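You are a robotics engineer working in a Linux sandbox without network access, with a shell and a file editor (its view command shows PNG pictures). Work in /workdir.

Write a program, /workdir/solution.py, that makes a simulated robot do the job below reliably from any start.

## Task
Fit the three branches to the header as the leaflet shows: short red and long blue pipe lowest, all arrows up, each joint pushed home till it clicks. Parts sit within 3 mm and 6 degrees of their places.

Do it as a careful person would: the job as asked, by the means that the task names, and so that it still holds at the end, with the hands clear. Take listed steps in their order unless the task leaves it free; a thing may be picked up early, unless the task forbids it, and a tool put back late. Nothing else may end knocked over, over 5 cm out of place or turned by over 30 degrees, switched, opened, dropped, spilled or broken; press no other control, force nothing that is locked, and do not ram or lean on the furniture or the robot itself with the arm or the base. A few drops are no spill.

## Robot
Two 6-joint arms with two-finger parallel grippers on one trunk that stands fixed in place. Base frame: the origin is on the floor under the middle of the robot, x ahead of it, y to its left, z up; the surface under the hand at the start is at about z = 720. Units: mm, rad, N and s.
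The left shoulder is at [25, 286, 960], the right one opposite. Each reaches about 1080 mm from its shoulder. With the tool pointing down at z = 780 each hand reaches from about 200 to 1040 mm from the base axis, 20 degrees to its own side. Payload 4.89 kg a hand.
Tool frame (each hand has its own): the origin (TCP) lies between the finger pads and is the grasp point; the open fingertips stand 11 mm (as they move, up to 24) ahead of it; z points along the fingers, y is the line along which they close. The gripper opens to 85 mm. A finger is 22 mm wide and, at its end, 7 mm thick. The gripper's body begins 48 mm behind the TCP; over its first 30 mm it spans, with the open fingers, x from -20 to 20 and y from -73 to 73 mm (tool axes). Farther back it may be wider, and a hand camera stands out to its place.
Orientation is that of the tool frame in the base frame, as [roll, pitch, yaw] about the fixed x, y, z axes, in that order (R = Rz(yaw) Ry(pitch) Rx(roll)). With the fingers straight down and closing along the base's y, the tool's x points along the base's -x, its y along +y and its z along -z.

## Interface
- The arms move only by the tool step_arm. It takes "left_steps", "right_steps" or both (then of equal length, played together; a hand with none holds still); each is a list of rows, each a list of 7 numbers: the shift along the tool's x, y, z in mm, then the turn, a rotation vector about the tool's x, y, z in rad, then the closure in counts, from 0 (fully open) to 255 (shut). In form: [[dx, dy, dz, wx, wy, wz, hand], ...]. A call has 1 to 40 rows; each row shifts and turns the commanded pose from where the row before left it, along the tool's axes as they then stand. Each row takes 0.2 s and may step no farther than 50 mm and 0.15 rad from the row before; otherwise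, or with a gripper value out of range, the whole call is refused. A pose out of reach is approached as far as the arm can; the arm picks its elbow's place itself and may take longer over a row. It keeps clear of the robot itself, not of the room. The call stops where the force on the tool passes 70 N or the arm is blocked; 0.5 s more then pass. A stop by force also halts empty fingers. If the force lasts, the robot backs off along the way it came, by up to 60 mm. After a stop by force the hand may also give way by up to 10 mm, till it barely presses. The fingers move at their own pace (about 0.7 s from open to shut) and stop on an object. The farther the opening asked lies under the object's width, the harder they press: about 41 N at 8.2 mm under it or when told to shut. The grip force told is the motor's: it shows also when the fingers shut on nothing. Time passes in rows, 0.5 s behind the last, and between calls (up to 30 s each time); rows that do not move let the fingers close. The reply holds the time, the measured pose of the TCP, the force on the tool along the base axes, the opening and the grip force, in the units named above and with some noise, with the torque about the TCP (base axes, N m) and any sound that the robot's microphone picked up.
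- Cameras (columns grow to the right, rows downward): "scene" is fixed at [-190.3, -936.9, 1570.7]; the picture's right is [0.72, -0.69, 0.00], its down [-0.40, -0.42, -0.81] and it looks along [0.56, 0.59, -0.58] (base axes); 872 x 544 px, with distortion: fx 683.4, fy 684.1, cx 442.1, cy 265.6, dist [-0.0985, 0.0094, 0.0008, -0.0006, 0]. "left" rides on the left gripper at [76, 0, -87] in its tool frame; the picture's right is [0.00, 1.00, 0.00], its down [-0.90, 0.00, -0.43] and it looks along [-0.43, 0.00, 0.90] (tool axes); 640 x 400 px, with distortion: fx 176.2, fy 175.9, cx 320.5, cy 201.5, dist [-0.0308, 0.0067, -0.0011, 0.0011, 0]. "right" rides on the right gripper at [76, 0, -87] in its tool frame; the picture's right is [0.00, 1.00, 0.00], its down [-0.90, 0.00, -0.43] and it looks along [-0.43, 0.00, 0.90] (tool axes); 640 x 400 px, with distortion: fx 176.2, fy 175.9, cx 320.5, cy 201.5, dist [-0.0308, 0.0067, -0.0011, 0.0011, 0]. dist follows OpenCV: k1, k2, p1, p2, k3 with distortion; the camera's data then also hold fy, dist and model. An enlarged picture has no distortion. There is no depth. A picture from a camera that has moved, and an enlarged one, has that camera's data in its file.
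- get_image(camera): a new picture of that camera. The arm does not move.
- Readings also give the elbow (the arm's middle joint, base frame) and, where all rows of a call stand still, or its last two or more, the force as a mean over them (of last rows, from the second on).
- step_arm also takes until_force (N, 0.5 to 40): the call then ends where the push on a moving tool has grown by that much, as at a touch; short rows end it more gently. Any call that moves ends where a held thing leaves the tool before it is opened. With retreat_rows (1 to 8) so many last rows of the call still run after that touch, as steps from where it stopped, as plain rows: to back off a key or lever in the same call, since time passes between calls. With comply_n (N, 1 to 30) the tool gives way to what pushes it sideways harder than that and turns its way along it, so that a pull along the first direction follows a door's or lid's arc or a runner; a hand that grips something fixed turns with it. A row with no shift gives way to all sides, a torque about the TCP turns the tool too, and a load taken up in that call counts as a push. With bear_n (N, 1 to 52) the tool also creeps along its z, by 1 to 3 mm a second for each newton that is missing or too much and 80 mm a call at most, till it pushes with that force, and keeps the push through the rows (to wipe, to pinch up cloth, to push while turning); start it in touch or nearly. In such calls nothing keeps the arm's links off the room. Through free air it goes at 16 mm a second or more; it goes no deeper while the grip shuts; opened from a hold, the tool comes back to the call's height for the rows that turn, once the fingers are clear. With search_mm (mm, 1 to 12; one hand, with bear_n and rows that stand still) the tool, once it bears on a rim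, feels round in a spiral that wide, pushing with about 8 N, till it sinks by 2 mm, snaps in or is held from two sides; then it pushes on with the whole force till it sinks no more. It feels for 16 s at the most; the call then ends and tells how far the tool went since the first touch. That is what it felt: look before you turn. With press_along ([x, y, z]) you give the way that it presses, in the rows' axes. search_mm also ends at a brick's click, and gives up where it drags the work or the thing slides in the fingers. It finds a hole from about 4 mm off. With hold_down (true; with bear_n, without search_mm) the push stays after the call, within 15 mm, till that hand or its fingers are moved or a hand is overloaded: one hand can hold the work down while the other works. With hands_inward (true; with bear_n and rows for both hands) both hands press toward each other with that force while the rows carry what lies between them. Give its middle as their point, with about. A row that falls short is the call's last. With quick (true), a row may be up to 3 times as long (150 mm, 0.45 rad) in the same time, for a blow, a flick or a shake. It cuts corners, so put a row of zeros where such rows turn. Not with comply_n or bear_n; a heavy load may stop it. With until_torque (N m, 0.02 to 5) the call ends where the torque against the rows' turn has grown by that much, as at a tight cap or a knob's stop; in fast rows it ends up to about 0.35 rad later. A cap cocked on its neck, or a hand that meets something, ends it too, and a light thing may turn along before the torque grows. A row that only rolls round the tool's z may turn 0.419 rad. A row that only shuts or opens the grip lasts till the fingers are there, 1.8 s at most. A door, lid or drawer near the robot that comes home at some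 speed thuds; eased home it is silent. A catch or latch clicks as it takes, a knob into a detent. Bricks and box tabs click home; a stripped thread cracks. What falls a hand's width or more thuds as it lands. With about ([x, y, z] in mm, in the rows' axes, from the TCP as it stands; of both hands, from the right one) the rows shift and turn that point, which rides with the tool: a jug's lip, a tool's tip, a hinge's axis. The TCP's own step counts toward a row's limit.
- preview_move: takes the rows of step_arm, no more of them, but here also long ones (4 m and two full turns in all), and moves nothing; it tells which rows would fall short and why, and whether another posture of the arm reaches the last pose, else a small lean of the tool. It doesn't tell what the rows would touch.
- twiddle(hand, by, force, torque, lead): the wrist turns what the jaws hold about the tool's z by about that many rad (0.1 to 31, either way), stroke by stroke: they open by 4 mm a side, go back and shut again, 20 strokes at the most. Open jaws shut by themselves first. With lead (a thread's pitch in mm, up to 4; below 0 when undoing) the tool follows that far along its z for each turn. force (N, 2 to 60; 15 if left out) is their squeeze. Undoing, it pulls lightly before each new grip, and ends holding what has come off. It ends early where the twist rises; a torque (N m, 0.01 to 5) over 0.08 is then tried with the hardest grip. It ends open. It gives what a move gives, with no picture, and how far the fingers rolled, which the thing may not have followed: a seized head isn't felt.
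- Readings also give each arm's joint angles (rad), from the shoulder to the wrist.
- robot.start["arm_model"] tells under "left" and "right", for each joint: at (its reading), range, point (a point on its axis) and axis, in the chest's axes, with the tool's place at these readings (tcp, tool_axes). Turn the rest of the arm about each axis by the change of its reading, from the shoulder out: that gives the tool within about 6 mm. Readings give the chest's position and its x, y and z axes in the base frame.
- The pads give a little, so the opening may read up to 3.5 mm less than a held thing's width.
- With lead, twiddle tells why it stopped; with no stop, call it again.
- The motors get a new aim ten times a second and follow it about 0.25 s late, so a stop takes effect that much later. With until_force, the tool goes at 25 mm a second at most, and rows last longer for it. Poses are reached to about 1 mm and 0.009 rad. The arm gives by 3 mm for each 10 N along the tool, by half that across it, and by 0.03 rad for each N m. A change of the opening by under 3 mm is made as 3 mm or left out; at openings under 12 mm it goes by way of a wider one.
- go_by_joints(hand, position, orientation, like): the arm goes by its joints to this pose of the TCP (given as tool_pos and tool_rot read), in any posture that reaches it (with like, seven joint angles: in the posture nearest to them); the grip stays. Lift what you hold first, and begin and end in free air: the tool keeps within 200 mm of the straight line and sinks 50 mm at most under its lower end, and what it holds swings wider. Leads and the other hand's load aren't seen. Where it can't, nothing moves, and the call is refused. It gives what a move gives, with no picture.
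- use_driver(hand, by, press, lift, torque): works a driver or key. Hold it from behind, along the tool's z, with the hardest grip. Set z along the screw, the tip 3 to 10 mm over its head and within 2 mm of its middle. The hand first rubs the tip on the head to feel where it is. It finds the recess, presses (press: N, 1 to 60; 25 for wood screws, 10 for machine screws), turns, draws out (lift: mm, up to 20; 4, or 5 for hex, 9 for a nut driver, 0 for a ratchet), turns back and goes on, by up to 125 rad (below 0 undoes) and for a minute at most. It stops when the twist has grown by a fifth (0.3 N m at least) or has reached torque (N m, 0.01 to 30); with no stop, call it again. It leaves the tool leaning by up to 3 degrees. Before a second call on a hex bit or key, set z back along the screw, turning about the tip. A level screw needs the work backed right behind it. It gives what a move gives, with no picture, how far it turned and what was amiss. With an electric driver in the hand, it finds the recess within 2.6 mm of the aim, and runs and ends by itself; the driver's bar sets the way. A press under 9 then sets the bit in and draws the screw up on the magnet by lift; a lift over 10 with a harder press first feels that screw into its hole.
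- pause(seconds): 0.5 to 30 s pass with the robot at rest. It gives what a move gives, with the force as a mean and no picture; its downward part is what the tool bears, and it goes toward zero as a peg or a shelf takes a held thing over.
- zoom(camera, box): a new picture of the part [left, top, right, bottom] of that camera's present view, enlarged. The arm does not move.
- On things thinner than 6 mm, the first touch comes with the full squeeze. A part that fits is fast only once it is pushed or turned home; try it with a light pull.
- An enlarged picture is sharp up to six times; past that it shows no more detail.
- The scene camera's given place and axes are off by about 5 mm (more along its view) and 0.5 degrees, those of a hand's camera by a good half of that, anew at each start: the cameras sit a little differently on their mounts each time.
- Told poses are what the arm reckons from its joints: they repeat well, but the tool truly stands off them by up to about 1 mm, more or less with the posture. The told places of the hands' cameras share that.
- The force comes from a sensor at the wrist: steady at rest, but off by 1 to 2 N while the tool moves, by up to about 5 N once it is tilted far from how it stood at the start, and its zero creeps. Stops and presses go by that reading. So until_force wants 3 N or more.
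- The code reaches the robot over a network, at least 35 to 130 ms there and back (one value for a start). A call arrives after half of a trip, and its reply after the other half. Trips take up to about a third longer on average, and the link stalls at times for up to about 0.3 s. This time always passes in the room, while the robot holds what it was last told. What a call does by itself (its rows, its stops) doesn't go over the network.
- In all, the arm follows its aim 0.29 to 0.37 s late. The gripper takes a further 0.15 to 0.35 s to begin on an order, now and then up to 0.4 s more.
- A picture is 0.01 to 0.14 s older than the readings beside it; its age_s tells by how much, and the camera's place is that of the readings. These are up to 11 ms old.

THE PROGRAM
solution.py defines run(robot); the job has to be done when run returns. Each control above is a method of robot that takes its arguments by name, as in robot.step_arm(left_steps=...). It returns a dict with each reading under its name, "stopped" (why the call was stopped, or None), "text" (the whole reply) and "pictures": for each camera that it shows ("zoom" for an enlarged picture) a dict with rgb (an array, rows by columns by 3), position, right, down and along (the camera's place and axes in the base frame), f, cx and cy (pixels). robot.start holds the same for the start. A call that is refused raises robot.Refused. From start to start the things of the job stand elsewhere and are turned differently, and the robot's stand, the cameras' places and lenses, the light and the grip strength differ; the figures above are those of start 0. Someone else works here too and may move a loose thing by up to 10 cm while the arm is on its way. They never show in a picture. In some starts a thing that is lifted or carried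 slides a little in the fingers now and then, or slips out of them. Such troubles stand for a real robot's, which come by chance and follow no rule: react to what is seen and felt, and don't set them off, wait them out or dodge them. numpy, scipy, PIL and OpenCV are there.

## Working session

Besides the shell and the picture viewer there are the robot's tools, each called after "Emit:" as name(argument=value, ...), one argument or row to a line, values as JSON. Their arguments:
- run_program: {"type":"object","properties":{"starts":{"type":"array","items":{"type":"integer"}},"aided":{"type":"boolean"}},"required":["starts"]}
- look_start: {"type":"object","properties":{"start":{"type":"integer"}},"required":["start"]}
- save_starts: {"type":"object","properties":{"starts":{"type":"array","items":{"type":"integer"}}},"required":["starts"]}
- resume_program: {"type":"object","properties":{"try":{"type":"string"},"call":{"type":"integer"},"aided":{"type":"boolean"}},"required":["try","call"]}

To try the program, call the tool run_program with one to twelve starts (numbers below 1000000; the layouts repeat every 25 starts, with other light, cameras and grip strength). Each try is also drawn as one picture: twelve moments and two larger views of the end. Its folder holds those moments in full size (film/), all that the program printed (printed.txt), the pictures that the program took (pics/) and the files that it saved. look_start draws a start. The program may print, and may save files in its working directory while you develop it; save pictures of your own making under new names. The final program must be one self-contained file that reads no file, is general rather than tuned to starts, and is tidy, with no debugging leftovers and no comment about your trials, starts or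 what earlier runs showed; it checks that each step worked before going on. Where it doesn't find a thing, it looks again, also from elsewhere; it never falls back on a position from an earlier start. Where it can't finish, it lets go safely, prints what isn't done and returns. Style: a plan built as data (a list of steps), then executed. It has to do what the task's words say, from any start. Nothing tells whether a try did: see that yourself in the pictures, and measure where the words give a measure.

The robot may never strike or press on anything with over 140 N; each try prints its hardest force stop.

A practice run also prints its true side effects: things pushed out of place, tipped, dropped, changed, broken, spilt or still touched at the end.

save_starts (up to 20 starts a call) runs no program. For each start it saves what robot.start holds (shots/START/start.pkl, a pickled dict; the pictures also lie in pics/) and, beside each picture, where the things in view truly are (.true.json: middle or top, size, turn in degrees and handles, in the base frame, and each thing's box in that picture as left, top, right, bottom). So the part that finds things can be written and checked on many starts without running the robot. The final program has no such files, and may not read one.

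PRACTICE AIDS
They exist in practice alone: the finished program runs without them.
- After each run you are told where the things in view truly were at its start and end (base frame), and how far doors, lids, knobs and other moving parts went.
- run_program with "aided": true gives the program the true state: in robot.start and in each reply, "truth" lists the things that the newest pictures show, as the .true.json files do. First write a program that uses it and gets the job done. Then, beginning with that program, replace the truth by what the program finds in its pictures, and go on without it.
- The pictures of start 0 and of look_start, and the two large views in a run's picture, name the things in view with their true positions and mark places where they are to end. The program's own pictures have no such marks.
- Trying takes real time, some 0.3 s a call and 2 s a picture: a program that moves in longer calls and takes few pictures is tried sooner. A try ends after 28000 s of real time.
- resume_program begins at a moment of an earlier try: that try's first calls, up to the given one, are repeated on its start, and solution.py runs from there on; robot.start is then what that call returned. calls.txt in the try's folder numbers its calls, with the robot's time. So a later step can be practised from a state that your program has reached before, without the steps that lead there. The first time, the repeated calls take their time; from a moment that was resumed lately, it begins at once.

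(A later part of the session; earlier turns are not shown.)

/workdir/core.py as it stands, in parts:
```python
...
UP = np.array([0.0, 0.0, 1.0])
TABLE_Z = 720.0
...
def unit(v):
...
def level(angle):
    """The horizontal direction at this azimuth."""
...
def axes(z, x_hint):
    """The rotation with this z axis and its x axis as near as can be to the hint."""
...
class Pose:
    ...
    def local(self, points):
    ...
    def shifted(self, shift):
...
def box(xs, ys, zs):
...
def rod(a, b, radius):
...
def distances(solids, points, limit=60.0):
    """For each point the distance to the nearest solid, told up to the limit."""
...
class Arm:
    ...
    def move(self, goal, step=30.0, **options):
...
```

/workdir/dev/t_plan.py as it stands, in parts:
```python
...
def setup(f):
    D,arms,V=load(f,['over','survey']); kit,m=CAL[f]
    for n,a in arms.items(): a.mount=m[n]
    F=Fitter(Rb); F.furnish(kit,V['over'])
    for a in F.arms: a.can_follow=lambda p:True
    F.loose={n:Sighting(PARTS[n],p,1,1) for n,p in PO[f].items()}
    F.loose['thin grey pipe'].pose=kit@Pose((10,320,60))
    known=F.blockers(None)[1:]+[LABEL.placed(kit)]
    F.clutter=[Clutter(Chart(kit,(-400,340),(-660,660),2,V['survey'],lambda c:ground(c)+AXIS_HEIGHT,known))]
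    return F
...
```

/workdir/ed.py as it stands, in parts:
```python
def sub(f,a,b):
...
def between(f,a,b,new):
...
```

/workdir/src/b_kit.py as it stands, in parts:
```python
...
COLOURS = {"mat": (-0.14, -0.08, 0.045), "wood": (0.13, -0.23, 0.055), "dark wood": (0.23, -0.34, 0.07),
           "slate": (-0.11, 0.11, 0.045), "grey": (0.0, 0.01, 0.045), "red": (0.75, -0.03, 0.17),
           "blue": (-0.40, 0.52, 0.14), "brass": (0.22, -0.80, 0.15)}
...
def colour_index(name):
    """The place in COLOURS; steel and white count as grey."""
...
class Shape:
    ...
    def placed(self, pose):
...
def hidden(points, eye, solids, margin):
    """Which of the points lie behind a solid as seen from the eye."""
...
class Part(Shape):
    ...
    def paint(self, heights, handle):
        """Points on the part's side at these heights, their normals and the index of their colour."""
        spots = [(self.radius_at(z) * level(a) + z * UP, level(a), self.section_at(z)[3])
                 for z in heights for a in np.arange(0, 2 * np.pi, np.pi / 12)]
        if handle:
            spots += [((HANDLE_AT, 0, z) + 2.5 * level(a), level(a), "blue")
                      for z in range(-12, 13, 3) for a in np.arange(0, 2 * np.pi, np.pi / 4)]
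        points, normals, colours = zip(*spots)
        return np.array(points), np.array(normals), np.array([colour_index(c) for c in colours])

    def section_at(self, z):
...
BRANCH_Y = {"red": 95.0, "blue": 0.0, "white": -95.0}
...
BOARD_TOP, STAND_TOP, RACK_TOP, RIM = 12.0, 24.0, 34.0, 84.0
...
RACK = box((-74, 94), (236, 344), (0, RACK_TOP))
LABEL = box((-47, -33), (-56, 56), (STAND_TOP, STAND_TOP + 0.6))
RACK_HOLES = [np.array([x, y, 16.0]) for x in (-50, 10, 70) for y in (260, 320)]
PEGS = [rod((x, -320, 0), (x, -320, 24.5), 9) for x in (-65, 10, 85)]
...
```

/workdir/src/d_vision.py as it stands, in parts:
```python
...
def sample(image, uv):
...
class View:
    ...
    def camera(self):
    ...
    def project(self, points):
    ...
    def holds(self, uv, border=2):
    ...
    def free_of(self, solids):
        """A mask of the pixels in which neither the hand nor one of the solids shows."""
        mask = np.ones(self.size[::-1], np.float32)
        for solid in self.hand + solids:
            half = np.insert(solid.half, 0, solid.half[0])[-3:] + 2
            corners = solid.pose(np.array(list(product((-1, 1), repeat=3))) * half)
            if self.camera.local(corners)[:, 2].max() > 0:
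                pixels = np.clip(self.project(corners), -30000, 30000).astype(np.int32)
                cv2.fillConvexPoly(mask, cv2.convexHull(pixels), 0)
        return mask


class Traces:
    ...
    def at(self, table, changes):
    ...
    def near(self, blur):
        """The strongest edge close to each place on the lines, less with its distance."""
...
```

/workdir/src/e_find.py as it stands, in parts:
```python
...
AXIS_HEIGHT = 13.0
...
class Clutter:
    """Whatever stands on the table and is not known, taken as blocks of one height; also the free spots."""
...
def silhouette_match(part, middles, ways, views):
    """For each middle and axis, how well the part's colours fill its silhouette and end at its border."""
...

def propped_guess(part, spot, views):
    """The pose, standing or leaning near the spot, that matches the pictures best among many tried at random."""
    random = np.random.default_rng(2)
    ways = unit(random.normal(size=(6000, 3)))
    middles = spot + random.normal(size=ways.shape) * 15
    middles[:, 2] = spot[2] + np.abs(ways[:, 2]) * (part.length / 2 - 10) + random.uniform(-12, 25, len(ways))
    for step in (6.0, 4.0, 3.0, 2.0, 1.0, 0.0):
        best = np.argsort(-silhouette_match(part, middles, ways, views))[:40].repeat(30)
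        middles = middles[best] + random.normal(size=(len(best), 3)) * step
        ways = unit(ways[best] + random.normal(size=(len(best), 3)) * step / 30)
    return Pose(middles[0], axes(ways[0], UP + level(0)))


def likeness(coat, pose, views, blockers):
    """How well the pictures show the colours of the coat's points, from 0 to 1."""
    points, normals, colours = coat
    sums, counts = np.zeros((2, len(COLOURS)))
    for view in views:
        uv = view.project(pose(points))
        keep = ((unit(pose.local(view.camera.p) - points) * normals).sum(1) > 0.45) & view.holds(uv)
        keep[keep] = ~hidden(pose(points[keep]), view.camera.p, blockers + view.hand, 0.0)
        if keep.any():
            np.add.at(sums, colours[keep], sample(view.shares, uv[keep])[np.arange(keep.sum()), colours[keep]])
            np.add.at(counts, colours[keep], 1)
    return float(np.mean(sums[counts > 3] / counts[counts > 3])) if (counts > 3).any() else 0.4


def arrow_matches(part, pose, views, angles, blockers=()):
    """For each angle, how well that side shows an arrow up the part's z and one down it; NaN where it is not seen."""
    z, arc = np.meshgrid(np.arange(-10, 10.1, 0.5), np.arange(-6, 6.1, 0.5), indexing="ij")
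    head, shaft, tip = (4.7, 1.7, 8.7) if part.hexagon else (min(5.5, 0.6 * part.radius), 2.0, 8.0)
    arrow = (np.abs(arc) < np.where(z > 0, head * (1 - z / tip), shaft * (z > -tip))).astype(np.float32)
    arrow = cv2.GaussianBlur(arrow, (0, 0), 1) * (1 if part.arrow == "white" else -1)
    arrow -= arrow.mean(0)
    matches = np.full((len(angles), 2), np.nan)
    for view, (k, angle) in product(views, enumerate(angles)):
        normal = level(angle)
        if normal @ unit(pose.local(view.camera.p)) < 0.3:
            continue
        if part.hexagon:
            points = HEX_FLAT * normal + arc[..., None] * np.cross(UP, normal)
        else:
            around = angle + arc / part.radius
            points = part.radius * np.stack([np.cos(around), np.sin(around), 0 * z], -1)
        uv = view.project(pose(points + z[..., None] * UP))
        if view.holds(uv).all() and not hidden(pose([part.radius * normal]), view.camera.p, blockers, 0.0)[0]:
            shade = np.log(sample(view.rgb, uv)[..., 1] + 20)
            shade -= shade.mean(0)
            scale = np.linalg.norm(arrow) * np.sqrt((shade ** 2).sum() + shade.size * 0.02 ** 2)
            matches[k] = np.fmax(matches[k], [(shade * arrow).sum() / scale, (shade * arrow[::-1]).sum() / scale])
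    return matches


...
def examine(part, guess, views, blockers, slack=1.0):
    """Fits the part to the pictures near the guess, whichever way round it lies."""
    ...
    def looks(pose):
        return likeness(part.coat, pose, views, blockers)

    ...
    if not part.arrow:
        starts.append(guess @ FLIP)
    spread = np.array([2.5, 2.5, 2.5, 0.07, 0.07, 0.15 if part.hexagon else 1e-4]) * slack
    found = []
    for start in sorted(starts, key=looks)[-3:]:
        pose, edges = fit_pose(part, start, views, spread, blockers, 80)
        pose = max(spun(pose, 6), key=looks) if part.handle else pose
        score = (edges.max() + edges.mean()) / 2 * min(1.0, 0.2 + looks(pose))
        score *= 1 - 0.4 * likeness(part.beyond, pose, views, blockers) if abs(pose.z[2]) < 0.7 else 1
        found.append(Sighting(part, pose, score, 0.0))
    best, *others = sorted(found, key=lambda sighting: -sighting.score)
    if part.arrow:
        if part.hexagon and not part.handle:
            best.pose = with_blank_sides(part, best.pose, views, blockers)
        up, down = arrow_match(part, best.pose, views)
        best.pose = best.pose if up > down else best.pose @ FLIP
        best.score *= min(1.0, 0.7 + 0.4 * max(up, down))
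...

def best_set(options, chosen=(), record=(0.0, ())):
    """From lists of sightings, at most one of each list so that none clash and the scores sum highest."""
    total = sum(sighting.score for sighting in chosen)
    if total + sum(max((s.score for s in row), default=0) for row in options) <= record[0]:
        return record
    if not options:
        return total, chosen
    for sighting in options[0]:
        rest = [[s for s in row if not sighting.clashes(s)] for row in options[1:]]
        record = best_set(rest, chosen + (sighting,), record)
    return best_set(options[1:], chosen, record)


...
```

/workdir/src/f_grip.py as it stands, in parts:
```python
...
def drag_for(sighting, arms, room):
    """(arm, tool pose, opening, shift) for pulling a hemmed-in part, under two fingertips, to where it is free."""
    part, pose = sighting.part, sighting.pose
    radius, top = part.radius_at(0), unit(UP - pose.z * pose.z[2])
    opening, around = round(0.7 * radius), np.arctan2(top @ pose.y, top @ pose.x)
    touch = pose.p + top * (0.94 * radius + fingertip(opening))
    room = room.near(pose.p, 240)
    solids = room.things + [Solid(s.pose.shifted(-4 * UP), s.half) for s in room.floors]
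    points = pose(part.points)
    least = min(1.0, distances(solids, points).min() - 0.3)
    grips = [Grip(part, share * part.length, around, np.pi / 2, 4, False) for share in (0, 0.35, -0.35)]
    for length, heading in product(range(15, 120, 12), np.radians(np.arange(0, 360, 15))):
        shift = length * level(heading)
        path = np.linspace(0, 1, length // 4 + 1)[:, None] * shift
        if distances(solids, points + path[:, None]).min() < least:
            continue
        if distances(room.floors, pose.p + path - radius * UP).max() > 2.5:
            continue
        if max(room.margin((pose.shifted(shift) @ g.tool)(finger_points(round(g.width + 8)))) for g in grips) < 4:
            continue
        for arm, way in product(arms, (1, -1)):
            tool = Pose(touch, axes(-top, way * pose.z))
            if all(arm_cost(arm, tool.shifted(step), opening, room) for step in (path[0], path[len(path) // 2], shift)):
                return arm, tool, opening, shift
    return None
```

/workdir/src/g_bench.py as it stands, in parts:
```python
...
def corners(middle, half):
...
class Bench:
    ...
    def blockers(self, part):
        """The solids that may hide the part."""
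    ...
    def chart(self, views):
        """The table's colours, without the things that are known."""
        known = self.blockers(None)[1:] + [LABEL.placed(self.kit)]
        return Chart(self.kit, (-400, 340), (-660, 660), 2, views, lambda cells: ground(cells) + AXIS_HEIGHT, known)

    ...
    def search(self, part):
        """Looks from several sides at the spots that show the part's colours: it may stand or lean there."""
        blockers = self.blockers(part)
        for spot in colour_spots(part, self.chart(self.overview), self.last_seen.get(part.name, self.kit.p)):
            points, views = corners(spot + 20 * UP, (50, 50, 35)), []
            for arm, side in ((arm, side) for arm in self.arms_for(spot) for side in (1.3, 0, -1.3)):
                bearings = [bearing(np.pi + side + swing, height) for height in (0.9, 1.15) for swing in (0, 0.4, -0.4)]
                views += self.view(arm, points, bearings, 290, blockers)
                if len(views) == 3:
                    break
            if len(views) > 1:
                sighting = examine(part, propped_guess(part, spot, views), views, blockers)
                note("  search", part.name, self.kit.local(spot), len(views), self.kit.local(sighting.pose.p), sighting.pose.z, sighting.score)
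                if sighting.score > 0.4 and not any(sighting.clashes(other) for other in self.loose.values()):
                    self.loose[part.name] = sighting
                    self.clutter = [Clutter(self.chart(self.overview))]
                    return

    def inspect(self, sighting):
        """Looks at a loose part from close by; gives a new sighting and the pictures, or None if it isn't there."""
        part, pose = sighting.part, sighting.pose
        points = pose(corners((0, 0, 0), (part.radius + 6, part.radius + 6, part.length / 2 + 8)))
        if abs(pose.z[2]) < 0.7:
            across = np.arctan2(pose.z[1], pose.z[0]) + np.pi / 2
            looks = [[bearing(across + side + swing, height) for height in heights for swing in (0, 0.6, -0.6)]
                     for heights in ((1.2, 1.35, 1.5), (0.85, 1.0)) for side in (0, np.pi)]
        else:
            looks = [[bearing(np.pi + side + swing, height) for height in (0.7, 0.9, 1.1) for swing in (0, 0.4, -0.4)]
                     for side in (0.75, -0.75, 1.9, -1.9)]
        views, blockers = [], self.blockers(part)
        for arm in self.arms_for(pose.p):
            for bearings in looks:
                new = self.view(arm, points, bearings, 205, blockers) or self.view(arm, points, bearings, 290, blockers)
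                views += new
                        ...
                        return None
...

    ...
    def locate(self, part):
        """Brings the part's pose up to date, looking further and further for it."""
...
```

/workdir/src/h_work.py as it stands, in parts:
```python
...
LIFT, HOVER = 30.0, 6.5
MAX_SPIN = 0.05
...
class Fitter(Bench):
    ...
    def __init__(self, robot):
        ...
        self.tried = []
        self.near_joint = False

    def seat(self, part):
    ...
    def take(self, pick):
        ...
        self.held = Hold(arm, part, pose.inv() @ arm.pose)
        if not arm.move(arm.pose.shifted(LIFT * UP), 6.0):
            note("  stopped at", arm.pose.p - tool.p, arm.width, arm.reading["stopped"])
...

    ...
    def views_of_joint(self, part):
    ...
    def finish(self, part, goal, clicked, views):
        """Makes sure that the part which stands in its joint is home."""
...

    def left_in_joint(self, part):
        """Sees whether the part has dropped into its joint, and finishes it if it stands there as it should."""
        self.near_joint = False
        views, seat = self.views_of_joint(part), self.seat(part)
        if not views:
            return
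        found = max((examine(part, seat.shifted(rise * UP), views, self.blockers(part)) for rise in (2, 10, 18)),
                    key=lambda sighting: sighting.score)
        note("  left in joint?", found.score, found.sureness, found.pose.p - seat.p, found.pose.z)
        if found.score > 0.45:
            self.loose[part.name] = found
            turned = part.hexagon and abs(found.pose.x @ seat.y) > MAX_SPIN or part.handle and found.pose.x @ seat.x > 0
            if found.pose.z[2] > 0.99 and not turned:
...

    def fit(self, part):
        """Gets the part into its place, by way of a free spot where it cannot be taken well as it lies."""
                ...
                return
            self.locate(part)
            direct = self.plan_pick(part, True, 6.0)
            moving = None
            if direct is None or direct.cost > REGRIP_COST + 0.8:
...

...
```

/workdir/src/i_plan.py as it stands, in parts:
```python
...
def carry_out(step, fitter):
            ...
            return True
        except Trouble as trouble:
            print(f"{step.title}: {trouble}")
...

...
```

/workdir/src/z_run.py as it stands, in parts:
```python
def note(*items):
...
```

View /workdir/v/a.png

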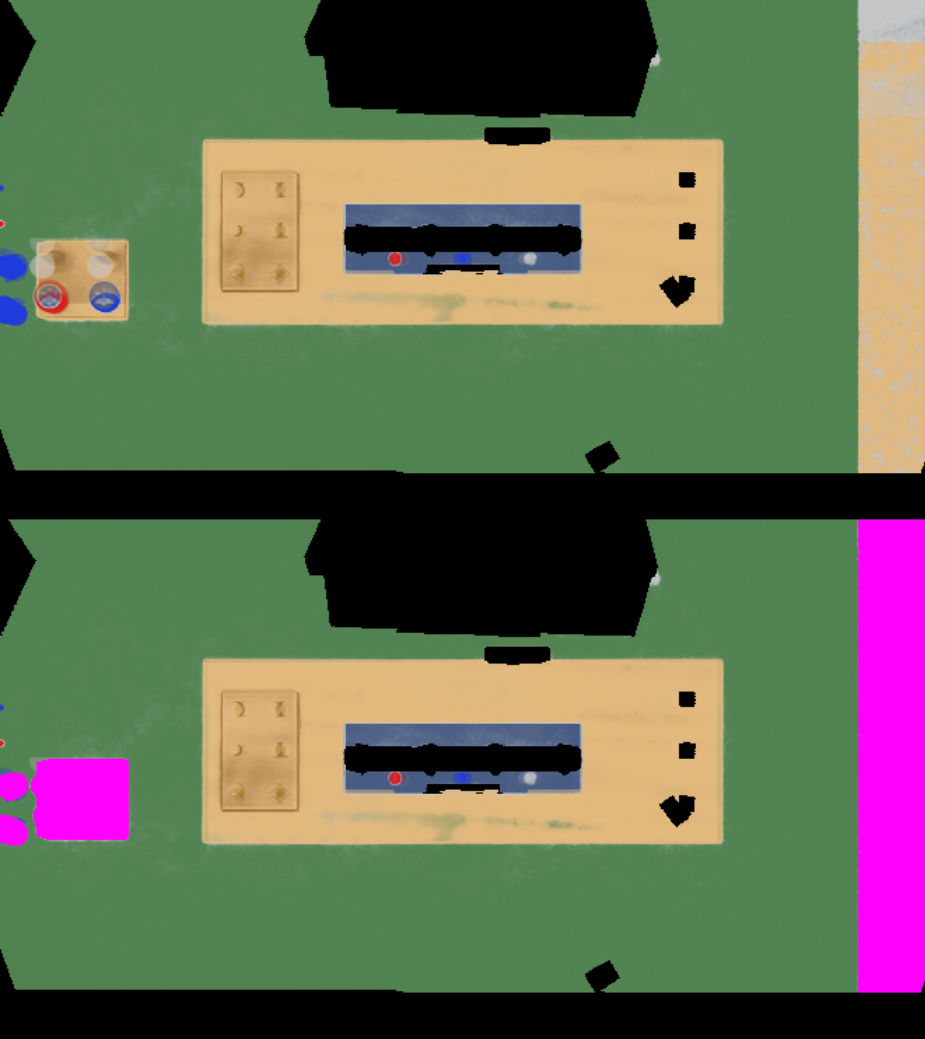

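```bash
cd /workdir && python3 - <<'EOF'
from ed import *
# masks end at the table
sub('d_vision.py','''            if self.camera.local(corners)[:, 2].max() > 0:''','''            corners[:, 2] = np.maximum(corners[:, 2], TABLE_Z)
            if self.camera.local(corners)[:, 2].max() > 0:''')
# steel mirrors
sub('b_kit.py','''their normals and the index of their colour."""''','''their normals, their colours' index and whether they mirror."""''')
sub('b_kit.py','''np.array([colour_index(c) for c in colours])
''','''np.array(list(map(colour_index, colours))), np.equal(colours, "steel")
''')
between('e_find.py','def likeness(','def arrow_matches','''def likeness(coat, pose, views, blockers, unseen):
    """How well the pictures show the coat's colours, from 0 to 1; steel that mirrors the table doesn't count."""
    points, normals, colours, shiny = coat
    sums, counts = np.zeros((2, len(COLOURS)))
    for view in views:
        uv, sight = view.project(pose(points)), unit(pose.local(view.camera.p) - points)
        facing = (sight * normals).sum(1)
        mirrored = (2 * facing[:, None] * normals - sight) @ pose.R[2]
        keep = (facing > 0.45) & view.holds(uv) & ~(shiny & (mirrored < -0.25))
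        keep[keep] = ~hidden(pose(points[keep]), view.camera.p, blockers + view.hand, 0.0)
        if keep.any():
            np.add.at(sums, colours[keep], sample(view.shares, uv[keep])[np.arange(keep.sum()), colours[keep]])
            np.add.at(counts, colours[keep], 1)
    return float(np.mean(sums[counts > 3] / counts[counts > 3])) if (counts > 3).any() else unseen


''')
sub('e_find.py','likeness(part.coat, pose, views, blockers)','likeness(part.coat, pose, views, blockers, 0.75 * (abs(pose.z[2]) > 0.7))')
sub('e_find.py','likeness(part.beyond, pose, views, blockers)','likeness(part.beyond, pose, views, blockers, 0.4)')
sub('b_kit.py','''LABEL = box((-47, -33), (-56, 56), (STAND_TOP, STAND_TOP + 0.6))
''','''LABELS = [box((-47, -33), (-56, 56), (STAND_TOP, STAND_TOP + 0.6))] + [
    rod((-24, y, STAND_TOP), (-24, y, STAND_TOP + 0.6), 7) for y in BRANCH_Y.values()]
''')
sub('g_bench.py','[LABEL.placed(self.kit)]','[label.placed(self.kit) for label in LABELS]')
between('e_find.py','def propped_guess(','def likeness(','''def propped_guess(part, upright, views, blockers):
    """Among many poses tried at random around the place where the part may stand, the one that matches best."""
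    random = np.random.default_rng(2)
    ways = unit(random.normal(size=(6000, 3)))
    middles = upright + random.normal(size=ways.shape) * (15, 15, 10)
    middles[:, 2] -= (1 - np.abs(ways[:, 2])) * random.uniform(0, part.length / 2, len(ways))
    for step in (6.0, 4.0, 3.0, 2.0, 1.0, 0.0):
        match = silhouette_match(part, middles, ways, views) - 9 * (distances(blockers, middles, 9.0) < 4)
        best = np.argsort(-match)[:40].repeat(30)
        middles = middles[best] + random.normal(size=(len(best), 3)) * step
        ways = unit(ways[best] + random.normal(size=(len(best), 3)) * step / 30)
    return Pose(middles[0], axes(ways[0], UP + level(0)))


''')
sub('e_find.py','def best_set(','''def find_propped(part, uprights, views, blockers):
    """The sighting of the part standing with its middle at one of these points, or leaning there; else None."""
    guesses = [Pose(point) for point in uprights] + [propped_guess(part, uprights[-1], views, blockers)]
    found = [examine(part, guess, views, blockers, 1.5) for guess in guesses]
    note("  propped", part.name, len(views), *[np.r_[s.pose.p - uprights[0], s.pose.z, s.score] for s in found])
    found = [s for s in found if s.score > 0.42 and distances(blockers, s.pose.p[None])[0] > -8 * (s.pose.z[2] > 0.99)]
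    return max(found, key=lambda sighting: sighting.score, default=None)


def best_set(''')
between('g_bench.py','''            if len(views) > 1:
                sighting = examine''','''    def inspect(''','''            upright = spot + (part.length / 2 - AXIS_HEIGHT) * UP
            sighting = views and find_propped(part, [upright], views, blockers)
            if sighting:
                self.loose[part.name] = sighting
                self.clutter = [Clutter(self.chart(self.overview))]
                return

''')
between('h_work.py','''    def left_in_joint(''','''    def fit(self''','''    def left_in_joint(self, part):
        """Sees whether the part has dropped onto its joint, and finishes it if it stands there as it should."""
        views, seat = self.views_of_joint(part), self.seat(part)
        found = views and find_propped(part, [seat.p + rise * UP for rise in (2, 10, 18)], views, self.blockers(part))
        if found:
            self.loose[part.name], self.near_joint = found, False
            pose = found.pose
            turned = part.hexagon and abs(pose.x @ seat.y) > MAX_SPIN or part.handle and pose.x @ seat.x > 0
            if pose.z[2] > 0.997 and np.linalg.norm((pose.p - seat.p)[:2]) < 2.5 and not turned:
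                self.finish(part, Pose(seat.p, axes(UP, pose.x)), False, views)

''')
sub('h_work.py','''            self.locate(part)
            direct =''','''            self.locate(part)
            self.near_joint = False
            direct =''')
sub('h_work.py','''                self.near_joint = False
                try:''','''                try:''')
sub('h_work.py','''        if not arm.move(arm.pose.shifted(LIFT * UP), 6.0):''','''        way_out = pose.z * np.sign(pose.z[2]) if abs(pose.z[2]) > 0.75 else UP
        if not arm.move(arm.pose.shifted(LIFT * way_out), 6.0):''')
sub('f_grip.py','room.near(pose.p, 240)','room.near(pose.p, 420)')
sub('f_grip.py','product(range(15, 120, 12), np.radians(np.arange(0, 360, 15))):\n        shift = length * level(heading)','product(np.geomspace(15, 300, 18), np.radians(np.arange(0, 360, 15))):\n        shift = length * level(heading + np.arctan2(pose.z[1], pose.z[0]))')
sub('f_grip.py','np.linspace(0, 1, length // 4 + 1)','np.linspace(0, 1, int(length / 5) + 2)')
sub('i_plan.py','except Trouble as trouble:','except (Trouble, ValueError) as trouble:')
EOF
sed -i 's/\[LABEL.placed(kit)\]/[l.placed(kit) for l in LABELS]/' dev/t_plan.py; ./build.sh; cd dev; time python3 t_drag.py ../runs/028_start51/state14.pkl "thin grey pipe"; cat t_find.py | head -40
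```

```text
[149.57 -78.3    7.79] [-0.   -1.   -0.01]
Solid -0.1 [  0.   0. -40.] [2000. 2000.   40.]
Solid 1.9 [10. -0. -4.] [130. 370.  16.]
Solid 24.4 [339.78 -33.3   92.17] [ 71.5  218.   168.92]
(<core.Arm object at 0x7f56eaa19310>, <core.Pose object at 0x7f56e308f290>, 5, array([  -0.46, -300.  ,    0.  ]))
from t_parts import *
PO=pickle.load(open('poses.pkl','rb'))
out={}
for f in FILES:
    D,arms,V=load(f,['cal']); kit,m=CAL[f]
    t=time.time(); k=find_kit(V['over']); t1=time.time()-t
    k2,sc=calibrate(k,V['cal'],list(arms.values()))
    L=find_leaflets(k2,V['over'])
    print(f[-16:-9],k.p-kit.p,k.x,round(t1,1),k2.p-kit.p,sc.min().round(2),[(kit.local(l.pose((-68.5,0,-164))).round(),l.pose.y[0].round(2)) for l in L])
real	0m1.572s
user	0m1.723s
sys	0m0.044s
```

```bash
cd /workdir && ls && wc -l src/*.py solution.py && cat build.sh
```

```text
build.sh
core.py
dev
ed.py
exp_lib.py
mont.py
pics
runs
shots
solution.py
src
start0
v
   131 src/a_geom.py
   225 src/b_kit.py
   221 src/c_arm.py
   193 src/d_vision.py
   323 src/e_find.py
   259 src/f_grip.py
   329 src/g_bench.py
   413 src/h_work.py
    42 src/i_plan.py
    46 src/z_run.py
  2182 solution.py
  4364 total
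#!/bin/bash
# build.sh [dev tail]: concatenates the sources into solution.py
cd /workdir; cat src/[a-y]_*.py > core.py; cat core.py ${1:-src/z_run.py} > solution.py
```

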